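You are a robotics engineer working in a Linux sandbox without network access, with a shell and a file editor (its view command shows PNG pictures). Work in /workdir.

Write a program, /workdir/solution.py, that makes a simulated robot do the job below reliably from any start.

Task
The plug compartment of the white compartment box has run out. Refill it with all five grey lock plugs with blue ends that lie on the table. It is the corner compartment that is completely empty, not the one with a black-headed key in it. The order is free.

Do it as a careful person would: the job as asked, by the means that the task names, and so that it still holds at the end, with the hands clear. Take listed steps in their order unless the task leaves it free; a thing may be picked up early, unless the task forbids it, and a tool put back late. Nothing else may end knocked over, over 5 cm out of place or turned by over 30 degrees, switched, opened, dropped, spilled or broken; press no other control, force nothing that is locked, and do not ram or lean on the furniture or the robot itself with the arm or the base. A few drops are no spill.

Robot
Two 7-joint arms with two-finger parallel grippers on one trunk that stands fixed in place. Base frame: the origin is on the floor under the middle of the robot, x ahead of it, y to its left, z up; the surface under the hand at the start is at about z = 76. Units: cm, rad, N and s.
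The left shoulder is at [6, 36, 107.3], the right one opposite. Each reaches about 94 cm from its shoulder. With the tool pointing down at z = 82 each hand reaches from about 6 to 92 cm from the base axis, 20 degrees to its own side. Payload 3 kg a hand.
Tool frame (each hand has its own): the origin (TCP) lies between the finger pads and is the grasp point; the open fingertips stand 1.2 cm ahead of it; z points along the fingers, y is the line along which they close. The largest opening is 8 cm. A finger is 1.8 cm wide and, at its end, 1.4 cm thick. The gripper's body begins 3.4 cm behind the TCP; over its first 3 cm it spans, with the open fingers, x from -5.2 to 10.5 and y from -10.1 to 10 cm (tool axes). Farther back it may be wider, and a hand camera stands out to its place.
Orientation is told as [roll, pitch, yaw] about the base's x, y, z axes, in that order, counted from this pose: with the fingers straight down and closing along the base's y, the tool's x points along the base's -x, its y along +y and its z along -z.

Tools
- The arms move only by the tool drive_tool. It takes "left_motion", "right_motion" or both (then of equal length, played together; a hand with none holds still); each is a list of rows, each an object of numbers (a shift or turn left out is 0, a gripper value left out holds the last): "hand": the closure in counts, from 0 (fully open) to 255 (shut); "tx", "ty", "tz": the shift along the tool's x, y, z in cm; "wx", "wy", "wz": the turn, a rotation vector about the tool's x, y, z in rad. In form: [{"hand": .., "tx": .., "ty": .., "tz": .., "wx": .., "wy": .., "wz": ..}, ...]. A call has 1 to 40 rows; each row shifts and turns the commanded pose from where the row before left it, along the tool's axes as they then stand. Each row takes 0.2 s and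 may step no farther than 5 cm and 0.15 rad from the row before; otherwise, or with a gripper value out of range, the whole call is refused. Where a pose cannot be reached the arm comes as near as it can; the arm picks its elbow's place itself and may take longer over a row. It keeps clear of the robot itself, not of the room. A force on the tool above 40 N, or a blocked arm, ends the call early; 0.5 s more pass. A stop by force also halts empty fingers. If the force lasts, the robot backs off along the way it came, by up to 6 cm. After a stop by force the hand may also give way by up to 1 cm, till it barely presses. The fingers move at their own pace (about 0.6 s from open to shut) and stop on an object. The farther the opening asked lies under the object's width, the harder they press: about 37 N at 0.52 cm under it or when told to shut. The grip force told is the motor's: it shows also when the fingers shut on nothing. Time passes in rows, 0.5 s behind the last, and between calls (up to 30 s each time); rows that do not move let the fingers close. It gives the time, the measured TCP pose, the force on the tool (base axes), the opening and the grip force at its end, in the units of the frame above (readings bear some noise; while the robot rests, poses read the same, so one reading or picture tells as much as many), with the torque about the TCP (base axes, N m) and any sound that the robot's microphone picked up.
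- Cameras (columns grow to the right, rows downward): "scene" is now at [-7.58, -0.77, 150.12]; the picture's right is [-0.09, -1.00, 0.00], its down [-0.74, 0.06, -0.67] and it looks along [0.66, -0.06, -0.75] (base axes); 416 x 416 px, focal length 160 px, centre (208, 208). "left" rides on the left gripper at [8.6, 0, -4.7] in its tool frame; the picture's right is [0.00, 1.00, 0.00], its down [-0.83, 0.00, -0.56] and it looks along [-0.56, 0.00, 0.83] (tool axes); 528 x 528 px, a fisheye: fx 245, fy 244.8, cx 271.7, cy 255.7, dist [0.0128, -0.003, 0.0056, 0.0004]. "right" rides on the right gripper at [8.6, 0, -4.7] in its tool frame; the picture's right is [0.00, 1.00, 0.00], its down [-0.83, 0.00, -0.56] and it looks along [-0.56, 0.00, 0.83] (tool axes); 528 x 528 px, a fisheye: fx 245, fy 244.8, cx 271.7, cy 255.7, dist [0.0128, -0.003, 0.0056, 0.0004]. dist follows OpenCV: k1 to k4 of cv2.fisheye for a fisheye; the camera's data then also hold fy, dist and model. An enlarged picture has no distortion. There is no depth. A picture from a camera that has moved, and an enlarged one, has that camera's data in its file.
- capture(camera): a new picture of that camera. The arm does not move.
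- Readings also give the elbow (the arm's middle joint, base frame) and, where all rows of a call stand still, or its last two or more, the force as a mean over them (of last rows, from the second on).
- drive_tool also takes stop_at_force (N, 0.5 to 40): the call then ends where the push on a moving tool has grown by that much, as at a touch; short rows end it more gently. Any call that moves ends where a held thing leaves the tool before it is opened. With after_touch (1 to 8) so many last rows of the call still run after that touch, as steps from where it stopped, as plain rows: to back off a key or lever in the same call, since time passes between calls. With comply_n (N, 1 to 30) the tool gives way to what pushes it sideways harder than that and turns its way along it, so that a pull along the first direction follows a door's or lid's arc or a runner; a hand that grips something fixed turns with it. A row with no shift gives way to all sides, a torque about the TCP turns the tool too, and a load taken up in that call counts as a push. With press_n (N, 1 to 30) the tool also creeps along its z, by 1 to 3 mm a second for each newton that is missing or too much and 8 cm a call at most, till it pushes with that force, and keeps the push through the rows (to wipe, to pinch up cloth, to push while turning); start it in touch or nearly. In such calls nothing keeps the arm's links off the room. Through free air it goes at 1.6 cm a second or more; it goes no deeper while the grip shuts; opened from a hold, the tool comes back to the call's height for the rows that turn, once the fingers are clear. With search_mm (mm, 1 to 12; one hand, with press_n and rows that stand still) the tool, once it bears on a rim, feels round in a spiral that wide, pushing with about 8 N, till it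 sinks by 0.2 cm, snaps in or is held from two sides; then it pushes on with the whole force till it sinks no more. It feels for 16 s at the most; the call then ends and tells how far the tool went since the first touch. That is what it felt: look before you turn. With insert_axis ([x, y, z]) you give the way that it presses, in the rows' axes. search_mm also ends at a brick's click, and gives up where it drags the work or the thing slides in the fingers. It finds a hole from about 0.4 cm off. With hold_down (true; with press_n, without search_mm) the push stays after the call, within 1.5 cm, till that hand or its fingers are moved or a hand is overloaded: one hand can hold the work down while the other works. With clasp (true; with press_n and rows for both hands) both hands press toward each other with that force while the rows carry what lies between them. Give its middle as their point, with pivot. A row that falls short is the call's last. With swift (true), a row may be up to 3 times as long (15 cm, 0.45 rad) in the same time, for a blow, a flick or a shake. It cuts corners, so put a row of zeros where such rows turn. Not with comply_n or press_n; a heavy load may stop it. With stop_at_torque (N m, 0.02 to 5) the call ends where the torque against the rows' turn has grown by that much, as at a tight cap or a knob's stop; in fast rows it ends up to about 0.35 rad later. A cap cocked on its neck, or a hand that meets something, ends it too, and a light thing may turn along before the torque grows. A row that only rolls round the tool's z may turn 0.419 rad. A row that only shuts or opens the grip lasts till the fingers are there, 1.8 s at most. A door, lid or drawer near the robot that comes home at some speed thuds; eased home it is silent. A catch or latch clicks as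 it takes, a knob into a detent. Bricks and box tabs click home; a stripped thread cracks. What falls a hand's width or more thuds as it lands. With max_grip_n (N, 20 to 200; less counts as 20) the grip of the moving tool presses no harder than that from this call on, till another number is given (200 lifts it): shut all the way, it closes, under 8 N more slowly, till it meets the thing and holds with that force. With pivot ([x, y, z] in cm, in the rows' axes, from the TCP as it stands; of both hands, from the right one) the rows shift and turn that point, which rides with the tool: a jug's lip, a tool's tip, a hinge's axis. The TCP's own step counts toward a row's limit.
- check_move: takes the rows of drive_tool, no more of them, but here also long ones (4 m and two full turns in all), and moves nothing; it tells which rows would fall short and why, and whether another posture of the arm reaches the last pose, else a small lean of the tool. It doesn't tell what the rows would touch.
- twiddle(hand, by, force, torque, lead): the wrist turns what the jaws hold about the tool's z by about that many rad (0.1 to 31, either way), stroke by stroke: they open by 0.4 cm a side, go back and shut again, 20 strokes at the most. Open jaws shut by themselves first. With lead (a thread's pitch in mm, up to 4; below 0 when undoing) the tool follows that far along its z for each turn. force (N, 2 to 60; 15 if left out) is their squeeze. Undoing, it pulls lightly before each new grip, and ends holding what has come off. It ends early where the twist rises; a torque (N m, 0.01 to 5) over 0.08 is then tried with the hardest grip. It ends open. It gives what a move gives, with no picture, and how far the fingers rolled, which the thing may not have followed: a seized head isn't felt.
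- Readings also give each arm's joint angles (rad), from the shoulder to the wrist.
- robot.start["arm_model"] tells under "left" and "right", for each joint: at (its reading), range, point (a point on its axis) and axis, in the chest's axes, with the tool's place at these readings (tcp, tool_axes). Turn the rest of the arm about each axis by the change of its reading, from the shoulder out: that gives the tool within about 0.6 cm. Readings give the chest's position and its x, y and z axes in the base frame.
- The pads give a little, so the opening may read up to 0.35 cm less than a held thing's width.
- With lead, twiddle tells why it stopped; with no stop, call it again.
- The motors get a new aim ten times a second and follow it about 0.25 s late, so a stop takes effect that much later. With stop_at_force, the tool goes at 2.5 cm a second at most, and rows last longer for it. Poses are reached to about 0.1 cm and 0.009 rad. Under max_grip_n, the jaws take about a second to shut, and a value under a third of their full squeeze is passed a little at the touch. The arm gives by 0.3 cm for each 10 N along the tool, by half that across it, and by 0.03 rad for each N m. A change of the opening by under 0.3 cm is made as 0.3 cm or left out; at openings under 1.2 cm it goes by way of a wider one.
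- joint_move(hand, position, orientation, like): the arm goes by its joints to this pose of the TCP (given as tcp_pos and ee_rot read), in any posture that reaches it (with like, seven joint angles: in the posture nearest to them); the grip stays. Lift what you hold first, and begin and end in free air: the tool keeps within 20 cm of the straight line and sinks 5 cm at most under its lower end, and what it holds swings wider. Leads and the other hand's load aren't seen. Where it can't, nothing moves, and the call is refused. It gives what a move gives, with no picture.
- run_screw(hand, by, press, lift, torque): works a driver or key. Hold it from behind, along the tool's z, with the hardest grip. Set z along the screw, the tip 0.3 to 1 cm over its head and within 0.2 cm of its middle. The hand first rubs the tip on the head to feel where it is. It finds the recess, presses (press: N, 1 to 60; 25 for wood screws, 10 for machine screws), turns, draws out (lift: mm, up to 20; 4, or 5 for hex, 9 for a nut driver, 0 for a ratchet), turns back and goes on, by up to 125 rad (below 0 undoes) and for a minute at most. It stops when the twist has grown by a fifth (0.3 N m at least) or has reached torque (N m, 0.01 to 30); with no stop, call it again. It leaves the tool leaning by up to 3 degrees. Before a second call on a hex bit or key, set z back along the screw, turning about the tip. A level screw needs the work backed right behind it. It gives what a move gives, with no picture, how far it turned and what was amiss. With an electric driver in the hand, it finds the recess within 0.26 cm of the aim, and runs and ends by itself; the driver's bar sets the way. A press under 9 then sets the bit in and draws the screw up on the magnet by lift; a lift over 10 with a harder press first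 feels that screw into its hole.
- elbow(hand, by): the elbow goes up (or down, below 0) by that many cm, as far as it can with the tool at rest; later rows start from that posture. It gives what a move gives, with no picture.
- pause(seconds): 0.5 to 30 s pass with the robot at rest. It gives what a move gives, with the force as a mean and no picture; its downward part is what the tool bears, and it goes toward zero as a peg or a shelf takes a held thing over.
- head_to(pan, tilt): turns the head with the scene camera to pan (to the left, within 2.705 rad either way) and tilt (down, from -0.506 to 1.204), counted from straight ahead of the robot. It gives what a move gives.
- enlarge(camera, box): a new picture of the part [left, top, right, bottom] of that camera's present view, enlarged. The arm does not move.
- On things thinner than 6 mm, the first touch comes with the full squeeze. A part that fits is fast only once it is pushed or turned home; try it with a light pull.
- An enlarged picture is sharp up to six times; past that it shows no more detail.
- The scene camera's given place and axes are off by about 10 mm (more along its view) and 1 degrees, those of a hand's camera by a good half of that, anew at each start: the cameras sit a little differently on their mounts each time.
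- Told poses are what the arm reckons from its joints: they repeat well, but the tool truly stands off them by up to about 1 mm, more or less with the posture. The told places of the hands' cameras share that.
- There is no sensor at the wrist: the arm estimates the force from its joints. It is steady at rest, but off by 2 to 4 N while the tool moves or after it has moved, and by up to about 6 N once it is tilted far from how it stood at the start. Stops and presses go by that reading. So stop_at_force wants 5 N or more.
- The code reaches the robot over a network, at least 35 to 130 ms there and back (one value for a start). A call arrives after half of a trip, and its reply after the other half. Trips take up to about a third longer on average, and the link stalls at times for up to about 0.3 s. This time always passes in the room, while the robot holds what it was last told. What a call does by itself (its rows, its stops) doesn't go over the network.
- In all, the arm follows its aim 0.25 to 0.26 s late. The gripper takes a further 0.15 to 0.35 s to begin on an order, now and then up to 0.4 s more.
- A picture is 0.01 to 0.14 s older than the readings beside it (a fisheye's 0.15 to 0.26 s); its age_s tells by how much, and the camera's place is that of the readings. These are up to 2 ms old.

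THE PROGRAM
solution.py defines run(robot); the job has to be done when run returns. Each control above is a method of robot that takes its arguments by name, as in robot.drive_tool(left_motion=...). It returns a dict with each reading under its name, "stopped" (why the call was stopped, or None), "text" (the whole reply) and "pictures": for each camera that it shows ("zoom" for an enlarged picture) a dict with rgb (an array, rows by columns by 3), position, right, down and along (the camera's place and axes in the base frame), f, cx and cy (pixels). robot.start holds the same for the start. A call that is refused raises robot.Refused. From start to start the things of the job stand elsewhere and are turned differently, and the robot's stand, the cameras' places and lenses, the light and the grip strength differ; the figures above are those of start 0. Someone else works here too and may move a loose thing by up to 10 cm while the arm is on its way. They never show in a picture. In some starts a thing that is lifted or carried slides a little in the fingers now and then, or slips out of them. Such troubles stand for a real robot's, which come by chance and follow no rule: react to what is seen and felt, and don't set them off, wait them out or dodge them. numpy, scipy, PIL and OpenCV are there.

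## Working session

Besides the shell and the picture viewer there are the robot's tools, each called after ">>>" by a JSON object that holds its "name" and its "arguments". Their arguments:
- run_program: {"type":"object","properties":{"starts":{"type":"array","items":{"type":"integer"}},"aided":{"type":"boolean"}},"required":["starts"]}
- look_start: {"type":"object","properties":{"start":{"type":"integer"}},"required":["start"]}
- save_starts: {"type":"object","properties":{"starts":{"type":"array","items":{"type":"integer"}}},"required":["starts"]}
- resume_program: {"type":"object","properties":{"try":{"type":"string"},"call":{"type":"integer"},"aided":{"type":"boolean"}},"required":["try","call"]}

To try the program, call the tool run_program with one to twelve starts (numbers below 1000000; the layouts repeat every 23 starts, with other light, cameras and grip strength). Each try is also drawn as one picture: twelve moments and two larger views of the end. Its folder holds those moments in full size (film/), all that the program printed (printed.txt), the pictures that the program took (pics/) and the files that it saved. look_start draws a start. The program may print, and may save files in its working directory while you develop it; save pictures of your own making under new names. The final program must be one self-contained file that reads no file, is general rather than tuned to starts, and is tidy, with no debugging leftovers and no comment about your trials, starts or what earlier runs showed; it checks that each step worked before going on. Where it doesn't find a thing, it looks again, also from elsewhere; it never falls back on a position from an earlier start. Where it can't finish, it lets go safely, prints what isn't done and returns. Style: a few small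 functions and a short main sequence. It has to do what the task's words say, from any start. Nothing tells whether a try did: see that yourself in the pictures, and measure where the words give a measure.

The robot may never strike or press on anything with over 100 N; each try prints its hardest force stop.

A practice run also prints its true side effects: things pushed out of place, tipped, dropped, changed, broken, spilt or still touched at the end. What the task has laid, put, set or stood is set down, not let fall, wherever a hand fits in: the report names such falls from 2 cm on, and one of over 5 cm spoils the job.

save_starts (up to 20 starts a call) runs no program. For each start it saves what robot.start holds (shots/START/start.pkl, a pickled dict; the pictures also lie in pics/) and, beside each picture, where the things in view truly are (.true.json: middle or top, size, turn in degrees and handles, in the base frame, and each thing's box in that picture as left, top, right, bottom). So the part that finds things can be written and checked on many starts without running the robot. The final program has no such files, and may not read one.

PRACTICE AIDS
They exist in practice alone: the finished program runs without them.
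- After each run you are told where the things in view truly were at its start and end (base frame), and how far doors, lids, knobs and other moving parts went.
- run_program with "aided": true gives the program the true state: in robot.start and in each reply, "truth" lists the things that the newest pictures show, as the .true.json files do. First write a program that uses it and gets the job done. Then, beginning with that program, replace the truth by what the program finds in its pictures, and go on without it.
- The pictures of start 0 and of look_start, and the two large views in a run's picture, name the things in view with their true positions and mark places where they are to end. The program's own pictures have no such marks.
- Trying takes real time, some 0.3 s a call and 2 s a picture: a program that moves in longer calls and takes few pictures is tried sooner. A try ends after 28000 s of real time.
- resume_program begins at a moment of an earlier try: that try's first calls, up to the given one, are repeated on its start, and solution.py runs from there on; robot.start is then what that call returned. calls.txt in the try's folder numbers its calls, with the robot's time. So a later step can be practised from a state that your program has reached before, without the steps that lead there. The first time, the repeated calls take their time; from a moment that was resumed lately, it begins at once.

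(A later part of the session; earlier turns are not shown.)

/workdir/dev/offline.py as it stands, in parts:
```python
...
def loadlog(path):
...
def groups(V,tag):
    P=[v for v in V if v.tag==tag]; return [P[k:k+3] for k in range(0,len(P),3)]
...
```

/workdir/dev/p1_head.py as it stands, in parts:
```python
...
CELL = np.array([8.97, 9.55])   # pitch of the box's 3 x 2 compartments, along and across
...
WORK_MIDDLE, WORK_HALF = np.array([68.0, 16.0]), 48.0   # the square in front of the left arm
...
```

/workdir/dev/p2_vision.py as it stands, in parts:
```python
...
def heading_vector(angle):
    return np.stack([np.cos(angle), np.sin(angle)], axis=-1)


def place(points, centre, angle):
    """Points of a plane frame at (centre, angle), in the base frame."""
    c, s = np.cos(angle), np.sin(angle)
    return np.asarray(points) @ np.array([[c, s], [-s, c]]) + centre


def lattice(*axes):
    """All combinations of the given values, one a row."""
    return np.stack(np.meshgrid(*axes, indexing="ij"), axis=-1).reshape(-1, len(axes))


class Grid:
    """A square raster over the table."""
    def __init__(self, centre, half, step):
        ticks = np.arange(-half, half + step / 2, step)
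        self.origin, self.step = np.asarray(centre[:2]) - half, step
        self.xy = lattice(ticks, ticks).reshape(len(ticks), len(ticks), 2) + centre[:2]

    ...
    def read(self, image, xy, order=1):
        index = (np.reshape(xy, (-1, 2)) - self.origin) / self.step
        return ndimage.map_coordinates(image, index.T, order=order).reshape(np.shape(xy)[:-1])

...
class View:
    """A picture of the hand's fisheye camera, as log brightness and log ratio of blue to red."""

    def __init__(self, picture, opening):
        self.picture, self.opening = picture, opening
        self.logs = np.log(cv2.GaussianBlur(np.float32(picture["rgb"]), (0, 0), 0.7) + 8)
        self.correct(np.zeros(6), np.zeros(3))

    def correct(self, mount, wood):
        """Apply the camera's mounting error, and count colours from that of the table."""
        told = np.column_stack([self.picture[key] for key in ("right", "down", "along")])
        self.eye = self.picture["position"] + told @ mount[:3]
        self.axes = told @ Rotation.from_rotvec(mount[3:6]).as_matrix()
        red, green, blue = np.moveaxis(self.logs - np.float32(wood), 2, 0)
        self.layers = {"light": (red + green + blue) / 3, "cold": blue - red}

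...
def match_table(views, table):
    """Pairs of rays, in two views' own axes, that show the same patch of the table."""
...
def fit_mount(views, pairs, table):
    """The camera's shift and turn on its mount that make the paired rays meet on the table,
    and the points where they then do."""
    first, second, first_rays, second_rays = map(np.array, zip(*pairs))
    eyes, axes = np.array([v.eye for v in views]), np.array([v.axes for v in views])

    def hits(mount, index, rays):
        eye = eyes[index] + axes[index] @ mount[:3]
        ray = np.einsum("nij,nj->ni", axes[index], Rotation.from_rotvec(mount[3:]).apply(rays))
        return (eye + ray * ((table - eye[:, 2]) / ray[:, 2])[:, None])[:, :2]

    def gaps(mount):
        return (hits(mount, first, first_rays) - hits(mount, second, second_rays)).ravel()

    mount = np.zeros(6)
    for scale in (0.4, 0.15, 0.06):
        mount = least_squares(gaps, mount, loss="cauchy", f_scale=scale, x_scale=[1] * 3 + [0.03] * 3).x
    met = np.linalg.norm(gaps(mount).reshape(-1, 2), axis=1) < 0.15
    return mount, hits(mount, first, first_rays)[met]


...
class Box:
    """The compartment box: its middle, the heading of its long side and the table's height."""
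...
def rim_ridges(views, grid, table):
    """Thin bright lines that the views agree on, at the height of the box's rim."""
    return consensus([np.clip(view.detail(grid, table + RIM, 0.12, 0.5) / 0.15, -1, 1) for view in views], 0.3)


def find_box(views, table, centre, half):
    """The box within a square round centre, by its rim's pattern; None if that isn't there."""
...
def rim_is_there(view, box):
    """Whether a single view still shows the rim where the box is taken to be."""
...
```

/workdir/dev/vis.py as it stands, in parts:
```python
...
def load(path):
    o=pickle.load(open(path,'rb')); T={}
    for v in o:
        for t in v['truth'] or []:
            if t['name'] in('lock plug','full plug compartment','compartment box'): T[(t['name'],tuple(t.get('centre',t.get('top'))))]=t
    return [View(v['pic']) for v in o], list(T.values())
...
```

```bash
cd /workdir; head -50 runs/008_start23/printed.txt; head -30 runs/008_start24/calls.txt; cd dev; cat > t4.py <<'E'
from offline import *
o=pickle.load(open('../runs/008_start24/log.pkl','rb'))
Sv=[View(v['pic'],v['rd']['left_gripper_width']) for v in o[:13]]
pairs=match_table(Sv,76.0); m,pts=fit_mount(Sv,pairs,76.0); print(len(pairs),len(pts),m[:3],np.degrees(m[3:]))
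wood=np.median([v.logs[60:300,120:420] for v in Sv],axis=(0,1,2))
for v in Sv: v.correct(m,wood)
b=find_box(Sv,76.0,WORK_MIDDLE,WORK_HALF); print(b and (b.centre,b.angle),find_box.dbg)
g=Grid(WORK_MIDDLE,WORK_HALF,0.15); r=rim_ridges(Sv,g,76.0)
cv2.imwrite('/tmp/m2.png',np.hstack([np.clip(128+127*r,0,255).astype(np.uint8)[::-1,::-1],cv2.resize(cv2.cvtColor(Sv[3].picture['rgb'],cv2.COLOR_RGB2GRAY),r.shape)]))
E
python3 t4.py
```

```text
S 72 tab 76.02 full [0.73 0.91 0.16 0.86] cell [81.46  5.01] heads [86.8 19.  76.8] [77.  16.2 76.6] [47.5 -6.7 76.8] [54.4  2.  76.8] [61.5 17.1 76.6]
P 98 [86.37 17.83 76.69] 77 q [77.79 -2.07 -0.02 -0.15] 2.7 c0.9 hov0.9/1.2 e0.11 w 1.15 
  D [-0.61  0.59] [78.   -3.93 -0.05 -0.05] c-0.0 d-0.1 rim0.38 left0.06 True
P 156 [76.88 17.52 76.69] 265 q [77.37 -1.66  0.   -0.  ] 2.7 c0.0 hov0.7/1.0 e0.08 w 1.15 
  rim low 0.27774394
  rim low 0.3616195
  rim low 0.08155309
  rim low 0.16367215
  D [-36.62   4.8 ] [77.27 -1.57  0.    0.  ] c-0.7 d-0.1 rim0.16 left0.30 True
Will try again: the way into the compartment is blocked
P 301 [47.17 -7.84 76.69] 82 q [77.37 -1.71  0.   -0.  ] 2.7 c0.0 hov0.9/1.0 e0.05 w 1.15 
  rim low 0.24112579
  rim low 0.33241364
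  rim low 0.09760637
  rim low 0.13407132
  D [-36.6   12.83] [77.27 -1.83  0.   -0.  ] c-0.7 d-0.1 rim0.13 left0.12 True
Will try again: the way into the compartment is blocked
P 450 [53.18  2.73 76.69] 336 q [77.37 -3.56 -0.    0.  ] 2.7 c0.0 hov0.8/0.7 e0.08 w 1.15 
  rim low 0.1803795
  rim low 0.3561112
  rim low 0.18231107
  rim low 0.3722137
  D [-28.61   4.83] [77.27 -3.67 -0.    0.  ] c-0.7 d-0.1 rim0.37 left0.78 True
Will try again: the way into the compartment is blocked
P 597 [60.57 18.31 76.69] 305 q [77.37 -0.95  0.    0.  ] 2.7 c0.0 hov0.2/1.2 e0.04 w 1.15 
  rim low 0.18895653
  rim low 0.37432572
  rim low 0.057060845
  rim low 0.158823
  D [-28.6   12.81] [77.27 -1.05  0.    0.  ] c-0.7 d-0.1 rim0.16 left0.51 True
Will try again: the way into the compartment is blocked
S 775 tab 76.02 full [0.73 0.91 0.16 0.86] cell [81.53  5.01] heads [54.1  9.3 76.8] [53.5 16.7 76.6] [44.9  8.4 76.8] [45.3 19.  76.7]
P 799 [52.75  9.89 76.69] 336 q [77.37 -3.56 -0.    0.  ] 2.7 c0.0 hov0.8/0.9 e0.09 w 1.15 
  rim low 0.2317308
  rim low 0.31843802
  rim low 0.35817358
  rim low 0.32826644
  D [-28.61   4.81] [77.27 -3.67 -0.    0.  ] c-0.7 d-0.1 rim0.33 left0.61 True
Will try again: the way into the compartment is blocked
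P 947 [52.7  17.93 76.69] 305 q [77.37 -0.96  0.    0.  ] 2.7 c0.0 hov0.3/1.1 e0.09 w 1.15 
  rim low 0.29928753
  rim low 0.13574019
  rim low 0.1213278
  rim low 0.19788107
  D [-28.65  12.8 ] [77.27 -1.05  0.    0.  ] c-0.7 d-0.1 rim0.20 left0.63 True
Will try again: the way into the compartment is blocked
P 1097 [44.77  9.88 76.69] 269 q [77.37 -1.6   0.   -0.  ] 2.7 c0.0 hov0.6/1.3 e0.12 w 1.15 
  rim low 0.23082244
  rim low 0.0006069863
  rim low 0.13961004
1 3.8 s drive_tool
2 6.5 s drive_tool
3 6.6 s capture
4 9.4 s drive_tool
5 9.6 s capture
6 12.2 s drive_tool
7 12.4 s capture
8 14.9 s drive_tool
9 15.0 s capture
10 17.6 s drive_tool
11 17.8 s capture
12 20.5 s drive_tool
13 20.6 s capture
14 24.5 s drive_tool
15 24.6 s capture
16 28.4 s drive_tool
17 28.6 s capture
18 31.3 s drive_tool
19 31.4 s capture
20 34.1 s drive_tool
21 34.2 s capture
22 36.5 s drive_tool
23 36.6 s capture
24 39.9 s drive_tool
25 40.0 s capture
26 43.9 s drive_tool
27 44.0 s capture
28 52.1 s drive_tool
29 55.0 s drive_tool
30 56.1 s drive_tool
2652 1625 [-0.1  -0.15 -0.65] [-0.31  0.14 -0.03]
(array([81.81, -4.24]), np.float64(1.5926641918125877)) 0.4171965420246124
```

View /tmp/m2.png

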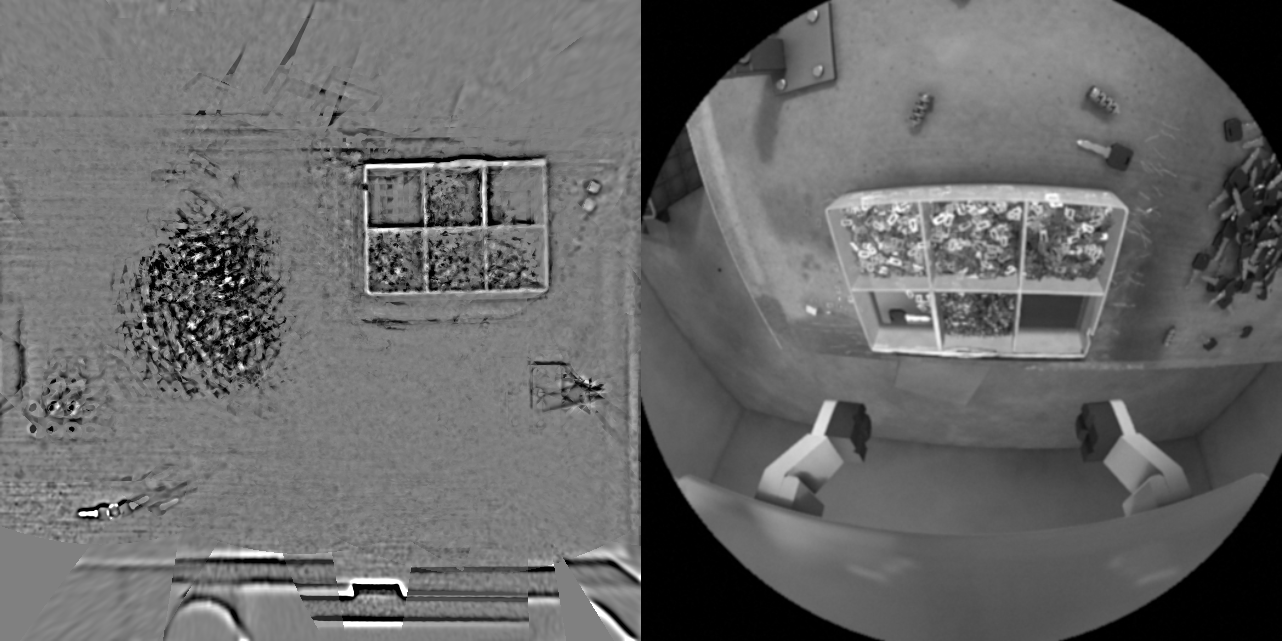

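```bash
cd /workdir; ls -la --time-style=full-iso runs/008_start23 runs/008_start24 | cut -c25-; ls runs/008_start23/pics | wc -l; ls runs/008_start24/pics | wc -l; ls -l --time-style=full-iso runs/008_start23/pics | sed -n '2p;100p;200p;400p;600p;$p' | cut -c25-; ls -l --time-style=full-iso runs/008_start24/pics | sed -n '2p;100p;200p;$p'| cut -c25-; sed -n 28,50p runs/008_start24/calls.txt; ls -l --time-style=full-iso runs/007_start*/printed.txt runs/007_start*/solution.py | cut -c25-; uptime
```

```text
t      4096 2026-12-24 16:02:11.184326950 +0000 .
t      4096 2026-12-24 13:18:55.171968914 +0000 ..
t     23496 1970-01-01 00:00:00.000000000 +0000 calls.txt
t      4096 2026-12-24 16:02:11.100326947 +0000 film
t    934652 1970-01-01 00:00:00.000000000 +0000 film.png
t 333036877 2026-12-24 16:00:38.076323547 +0000 log.pkl
t     32768 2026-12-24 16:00:25.909701695 +0000 pics
t      5172 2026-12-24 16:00:37.786996297 +0000 printed.txt
t     41224 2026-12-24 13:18:55.013786327 +0000 solution.py



t      4096 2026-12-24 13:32:04.251997754 +0000 .
t      4096 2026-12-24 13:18:55.171968914 +0000 ..
t      7315 1970-01-01 00:00:00.000000000 +0000 calls.txt
t      4096 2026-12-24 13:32:04.223997753 +0000 film
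t   1008580 1970-01-01 00:00:00.000000000 +0000 film.png
t 132542333 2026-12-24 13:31:35.615996708 +0000 log.pkl
t     12288 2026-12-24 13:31:12.882924297 +0000 pics
t       277 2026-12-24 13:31:35.567996706 +0000 printed.txt
t     41224 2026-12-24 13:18:55.179063217 +0000 solution.py
800
322
    270 1970-01-01 00:00:00.000000000 +0000 000_left.json
    274 1970-01-01 00:00:00.000000000 +0000 1045_left.json
    270 1970-01-01 00:00:00.000000000 +0000 163_left.json
    269 1970-01-01 00:00:00.000000000 +0000 450_left.json
    269 1970-01-01 00:00:00.000000000 +0000 735_left.json
 397128 1970-01-01 00:00:00.000000000 +0000 999_left.png
    267 1970-01-01 00:00:00.000000000 +0000 000_left.json
    272 1970-01-01 00:00:00.000000000 +0000 130_left.json
    274 1970-01-01 00:00:00.000000000 +0000 245_left.json
 335369 1970-01-01 00:00:00.000000000 +0000 386_left.png
28 52.1 s drive_tool
29 55.0 s drive_tool
30 56.1 s drive_tool
31 59.1 s drive_tool
32 62.5 s drive_tool
33 65.7 s drive_tool
34 65.9 s capture
35 68.8 s drive_tool
36 68.9 s capture
37 71.5 s drive_tool
38 71.7 s capture
39 74.1 s drive_tool
40 74.3 s capture
41 76.9 s drive_tool
42 77.1 s capture
43 79.7 s drive_tool
44 79.9 s capture
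45 83.7 s drive_tool
46 83.8 s capture
47 87.7 s drive_tool
48 87.8 s capture
49 90.5 s drive_tool
50 90.6 s capture
 1174 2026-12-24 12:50:45.319907151 +0000 runs/007_start22/printed.txt
 7654 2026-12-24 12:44:51.505021770 +0000 runs/007_start22/solution.py
 1438 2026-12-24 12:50:51.779907387 +0000 runs/007_start5/printed.txt
 7654 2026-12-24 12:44:52.291105453 +0000 runs/007_start5/solution.py
 1569 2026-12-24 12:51:03.064352653 +0000 runs/007_start8/printed.txt
 7654 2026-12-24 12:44:50.699921108 +0000 runs/007_start8/solution.py
 16:03:24 up  3:47,  0 users,  load average: 0.18, 0.05, 0.01
```

```bash
cd /workdir/dev; python3 - <<'E'
s=open('p2_vision.py').read()
s=s.replace('''    def __init__(self, picture, opening):
        self.picture, self.opening = picture, opening
''','''    def __init__(self, picture, opening):
        self.picture, self.opening = picture, opening
        self.told_axes = np.column_stack([picture[key] for key in ("right", "down", "along")])
''')
s=s.replace('''        told = np.column_stack([self.picture[key] for key in ("right", "down", "along")])
        self.eye = self.picture["position"] + told @ mount[:3]
        self.axes = told @ Rotation''','''        self.eye = self.picture["position"] + self.told_axes @ mount[:3]
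        self.axes = self.told_axes @ Rotation''')
s=s.replace('''    eyes, axes = np.array([v.eye for v in views]), np.array([v.axes for v in views])''','''    eyes, axes = np.array([v.picture["position"] for v in views]), np.array([v.told_axes for v in views])''')
open('p2_vision.py','w').write(s)
E
cat > t5.py <<'E'
from offline import *
V,Sv=loadlog('../runs/008_start23/log.pkl')
box=find_box(Sv,76.0,WORK_MIDDLE,WORK_HALF); print(box.centre,np.degrees(box.angle),find_box.dbg, np.load('../runs/008_start23/log.pkl.mount.npy'))
O=[v for v in V if v.tag=='overbox']
for v in O[:26]:
    r=[]
    for d in [(0,0),(0.3,0),(0,0.3),(1,0),(0,1),(1,1),(0,9),(5,5)]:
        rim_is_there(v,Box(box.centre+d,box.angle,76.0)); r.append(rim_is_there.dbg)
    print(np.array(v.rd['left_tcp_pos']),np.array(v.rd['left_ee_rot']),np.array(r))
cv2.imwrite('/tmp/m2.png',np.vstack([np.hstack([v.picture['rgb'][::,::,::-1] for v in O[k:k+2]]) for k in (1,3)]))
E
python3 t5.py
```

```text
cal 2389 1267 [ 0.37 -0.02 -0.03] [-0.11 -0.27 -0.04] 2.101107120513916
[76.94 -4.26] 91.25005423282529 0.4514704942703247 [ 0.37 -0.02 -0.03 -0.   -0.   -0.  ]
[80.83  5.62 83.82] [-0.    0.07  2.35] [ 0.52  0.48  0.12 -0.05  0.25 -0.24  0.45  0.23]
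[79.08  4.91 83.43] [ 0.    0.   -3.14] [ 0.39  0.53  0.43 -0.24  0.2  -0.34  0.43 -0.01]
[80.21  3.79 83.55] [-0.11 -0.14 -0.77] [ 0.45  0.05  0.51  0.05  0.27 -0.11  0.13 -0.  ]
[79.6   4.38 83.55] [-0.1  -0.07 -0.53] [ 0.33 -0.01  0.26  0.05  0.1  -0.1  -0.02  0.  ]
[80.17  3.88 83.48] [-0.11 -0.14 -0.52] [ 0.32  0.03  0.12  0.12  0.14 -0.01 -0.    0.05]
[78.98  4.95 83.39] [0.   0.   3.14] [ 0.33  0.47  0.42 -0.29  0.23 -0.31  0.37  0.01]
[80.33  3.72 83.48] [-0.1  -0.14 -0.77] [ 0.44  0.07  0.49  0.04  0.29 -0.11  0.14 -0.02]
[79.57  4.46 83.54] [-0.1  -0.07 -0.52] [ 0.29 -0.02  0.22  0.05  0.04 -0.1  -0.05 -0.01]
[80.24  3.83 83.53] [-0.09 -0.14 -0.52] [ 0.35  0.03  0.19  0.11  0.15 -0.04  0.01  0.04]
[79.02  4.9  83.26] [-0.   -0.    3.14] [ 0.3   0.42  0.42 -0.33  0.21 -0.33  0.35 -0.01]
[80.26  3.73 83.48] [0.11 0.14 2.37] [ 0.58  0.51  0.35  0.09  0.22 -0.28  0.59  0.18]
[79.67  4.37 83.53] [0.11 0.07 2.63] [ 0.39  0.39  0.39 -0.17  0.12 -0.41  0.37  0.13]
[80.33  3.85 83.58] [0.11 0.14 2.63] [ 0.61  0.65  0.43 -0.    0.21 -0.35  0.57  0.22]
[83.86  5.64 83.63] [ 0.11 -0.28 -0.27] [ 0.56  0.04  0.3  -0.05  0.44 -0.09  0.03  0.06]
[80.34  3.86 83.5 ] [-0.1  -0.14 -0.79] [ 0.45  0.04  0.53  0.05  0.27 -0.12  0.14  0.01]
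[80.31  3.71 83.5 ] [-0.11 -0.14 -0.52] [ 0.32  0.    0.13  0.1   0.15 -0.01 -0.02  0.05]
[80.3   3.85 83.5 ] [-0.1  -0.14 -0.51] [ 0.37  0.05  0.22  0.12  0.14 -0.06  0.02  0.05]
[79.16  4.82 83.41] [0.   0.   3.13] [ 0.32  0.43  0.42 -0.28  0.19 -0.33  0.35  0.01]
[80.3   3.84 83.55] [0.11 0.14 2.63] [ 0.58  0.65  0.43 -0.08  0.16 -0.44  0.56  0.11]
[79.62  4.42 83.48] [0.1  0.07 2.62] [ 0.56  0.54  0.39 -0.03  0.13 -0.42  0.52  0.03]
[80.3   3.8  83.58] [0.11 0.14 2.63] [ 0.6   0.69  0.43 -0.05  0.17 -0.44  0.58  0.12]
[79.06  4.91 83.45] [ 0. -0.  0.] [ 0.34 -0.1   0.34  0.09  0.13 -0.08 -0.01  0.03]
[80.27  3.86 83.52] [-0.1  -0.14 -0.52] [ 0.41  0.03  0.27  0.12  0.16 -0.07  0.01  0.05]
[80.3   3.88 83.53] [-0.1  -0.14 -0.53] [ 0.4   0.01  0.25  0.12  0.18 -0.04 -0.01  0.05]
[80.23  3.8  83.46] [-0.1  -0.14 -0.52] [ 0.41  0.03  0.26  0.13  0.18 -0.05  0.02  0.04]
[79.05  4.99 83.43] [ 0.01  0.   -3.14] [ 0.35  0.47  0.43 -0.26  0.19 -0.34  0.37 -0.  ]
```

View /tmp/m2.png

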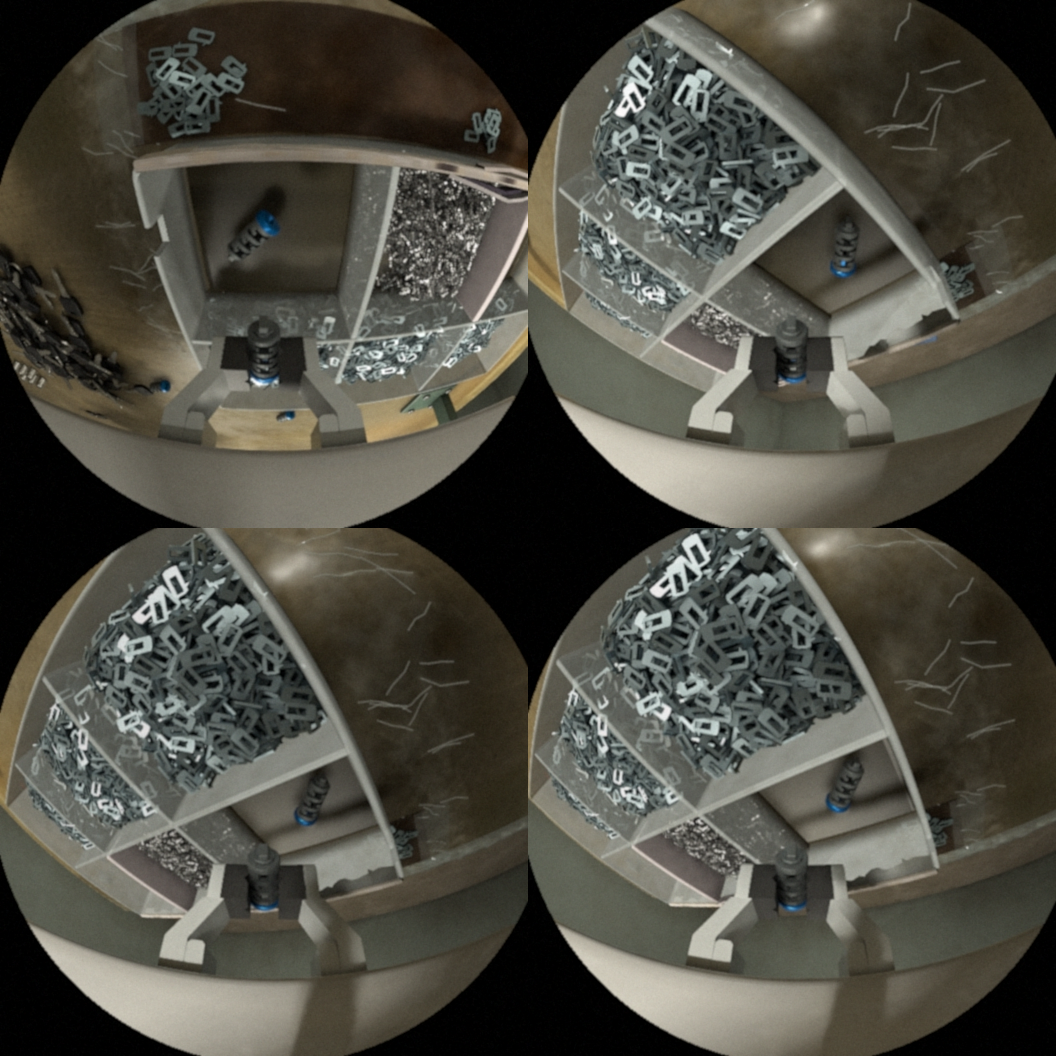

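```bash
cd /workdir/dev; cat > t5.py <<'E'
from offline import *
for f in ['008_start23','007_start8','007_start22','007_start5']:
    V,Sv=loadlog(f'../runs/{f}/log.pkl') if f!='008_start23' else (lambda V,Sv:(V,Sv))(*loadlog(f'../runs/{f}/log.pkl'))
    B=groups(V,'box')
    box=find_box(B[0],76.0,np.array([79,0.]),30); print(f,box.centre,np.degrees(box.angle),find_box.dbg)
    O=[v for v in V if v.tag=='overbox']
    for v in O[:22:(2 if len(O)>6 else 1)]:
        t=time.time(); b=find_box([v],76.0,box.centre,24)
        print('  ',np.array(v.rd['left_ee_rot']),b and (b.centre-box.centre,round(np.degrees(b.angle-box.angle),1)),'%.2f'%find_box.dbg,'%.1f'%(time.time()-t))
    del V,Sv,O,B
E
python3 t5.py; free -g
```

```text
008_start23 [77.02 -4.22] 91.12738958565946 0.6354972124099731
   [-0.    0.07  2.35] (array([-0.1 ,  8.79]), np.float64(0.3)) 0.24 0.2
   [-0.11 -0.14 -0.77] (array([-0.1 ,  0.37]), np.float64(0.0)) 0.33 0.3
   [-0.11 -0.14 -0.52] (array([9.3 , 0.18]), np.float64(0.2)) 0.20 0.3
   [-0.1  -0.14 -0.77] (array([-0.09,  0.4 ]), np.float64(-0.0)) 0.32 0.3
   [-0.09 -0.14 -0.52] (array([-0.21, -0.01]), np.float64(0.2)) 0.23 0.3
   [0.11 0.14 2.37] (array([ 0.09, -0.04]), np.float64(0.2)) 0.33 0.2
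   [0.11 0.14 2.63] (array([ 0.16, -0.03]), np.float64(0.2)) 0.33 0.2
   [-0.1  -0.14 -0.79] (array([-0.1 ,  0.39]), np.float64(-0.0)) 0.34 0.2
   [-0.1  -0.14 -0.51] (array([-0.22, -0.09]), np.float64(0.5)) 0.24 0.2
   [0.11 0.14 2.63] (array([ 0.22, -0.02]), np.float64(0.3)) 0.32 0.2
   [0.11 0.14 2.63] (array([ 0.22, -0.02]), np.float64(0.1)) 0.34 0.2
007_start8 [76.98  0.75] 91.22732198775701 0.6713383197784424
   [-0.    0.   -3.14] (array([0.18, 0.  ]), np.float64(0.1)) 0.32 0.2
   [ 0.04  0.1  -3.13] (array([0.05, 0.  ]), np.float64(0.1)) 0.29 0.2
   [ 0.01  0.03 -3.14] (array([0.07, 0.18]), np.float64(0.4)) 0.29 0.2
   [ 0.   -0.   -3.14] (array([0.13, 0.21]), np.float64(0.5)) 0.33 0.2
   [ 0.04  0.1  -3.14] (array([ 0.04, -0.03]), np.float64(0.1)) 0.31 0.2
007_start22 [77.02  0.82] 91.18112146950685 0.6886191964149475
   [-0.    0.    3.14] (array([ 0.17, -0.  ]), np.float64(-0.0)) 0.32 0.2
   [ 0.04  0.1  -3.14] (array([0.04, 0.06]), np.float64(0.4)) 0.26 0.2
   [ 0.01  0.03 -3.14] (array([0.16, 0.21]), np.float64(0.7)) 0.29 0.3
   [0.   0.   3.14] (array([0.14, 0.23]), np.float64(0.3)) 0.34 0.3
007_start5 [77.04  0.87] 91.24286219210546 0.651024341583252
   [-0.02  0.03  2.35] (array([ 0.09, -0.18]), np.float64(0.3)) 0.26 0.4
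   [0.03 0.1  3.14] (array([ 0.1 , -0.07]), np.float64(0.7)) 0.27 0.2
   [0.01 0.03 3.13] (array([ 0.11, -0.11]), np.float64(0.4)) 0.26 0.2
   [-0.    0.    3.14] (array([9.8 , 0.09]), np.float64(-0.3)) 0.28 0.2
   [ 0.04  0.11 -3.13] (array([ 0.08, -0.11]), np.float64(0.6)) 0.25 0.2
               total        used        free      shared  buff/cache   available
Mem:               3           0           2           0           0           3
Swap:              0           0           0
```

```bash
cd /workdir/dev; cat > t5.py <<'E'
from offline import *
LONG=CELL*lattice(np.linspace(-1.5,1.5,91),[-1,0,1]); CROSS=CELL*lattice([-1.5,-0.5,0.5,1.5],np.linspace(-1,1,61))
rng=np.random.default_rng(0)
def sc(view,box):
    grid=Grid(box.centre,20,0.15); ridges=rim_ridges([view],grid,box.table); out=[]
    for lines,side in((LONG,[0,1]),(CROSS,[1,0])):
        best=[]
        for shift in np.linspace(-0.4,0.4,9):
            r=grid.read(ridges,place(lines+shift*np.array(side),box.centre,box.angle)); best.append(r.sum()/(np.count_nonzero(r)+10))
        out.append(max(best))
    return out
good=[];bad=[]
for f in ['008_start23','007_start8','007_start22','007_start5']:
    V,Sv=loadlog(f'../runs/{f}/log.pkl')
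    B=groups(V,'box')
    box=find_box(B[0],76.0,np.array([79,0.]),30)
    O=[v for v in V if v.tag=='overbox']
    for v in O[:30]:
        good.append(sc(v,box))
        for k in range(12):
            d=rng.uniform(1.2,10)*heading_vector(rng.uniform(0,7)); bad.append(sc(v,Box(box.centre+d,box.angle,76.0))+list(d))
    del V,Sv,O,B
g=np.array(good); b=np.array(bad); print(np.sort(g.min(1))); i=np.argsort(-b[:,:2].min(1))[:14]; print(len(b)); print(b[i])
E
python3 t5.py
```

```text
[0.2  0.21 0.21 0.22 0.22 0.22 0.22 0.22 0.23 0.23 0.24 0.24 0.27 0.31 0.32 0.33 0.34 0.35 0.36 0.36 0.36 0.38 0.4  0.46 0.46 0.47 0.47 0.49 0.49 0.49 0.5  0.5  0.5  0.5  0.51 0.52 0.53 0.53 0.55
 0.56 0.58 0.61 0.62 0.63]
528
[[ 0.53  0.33 -0.09  9.01]
 [ 0.32  0.31  0.44 -8.44]
 [ 0.26  0.35  4.78  0.01]
 [ 0.22  0.27  5.74 -0.35]
 [ 0.23  0.21  6.06  0.92]
 [ 0.31  0.21 -1.39  8.66]
 [ 0.74  0.2   0.41 -1.18]
 [ 0.19  0.19  2.38 -1.72]
 [ 0.24  0.18 -1.27 -0.31]
 [ 0.17  0.22  2.45  0.24]
 [ 0.5   0.16 -9.07 -1.76]
 [ 0.19  0.16 -6.58  6.59]
 [ 0.45  0.15  8.68 -0.52]
 [ 0.71  0.15 -9.64 -0.68]]
```

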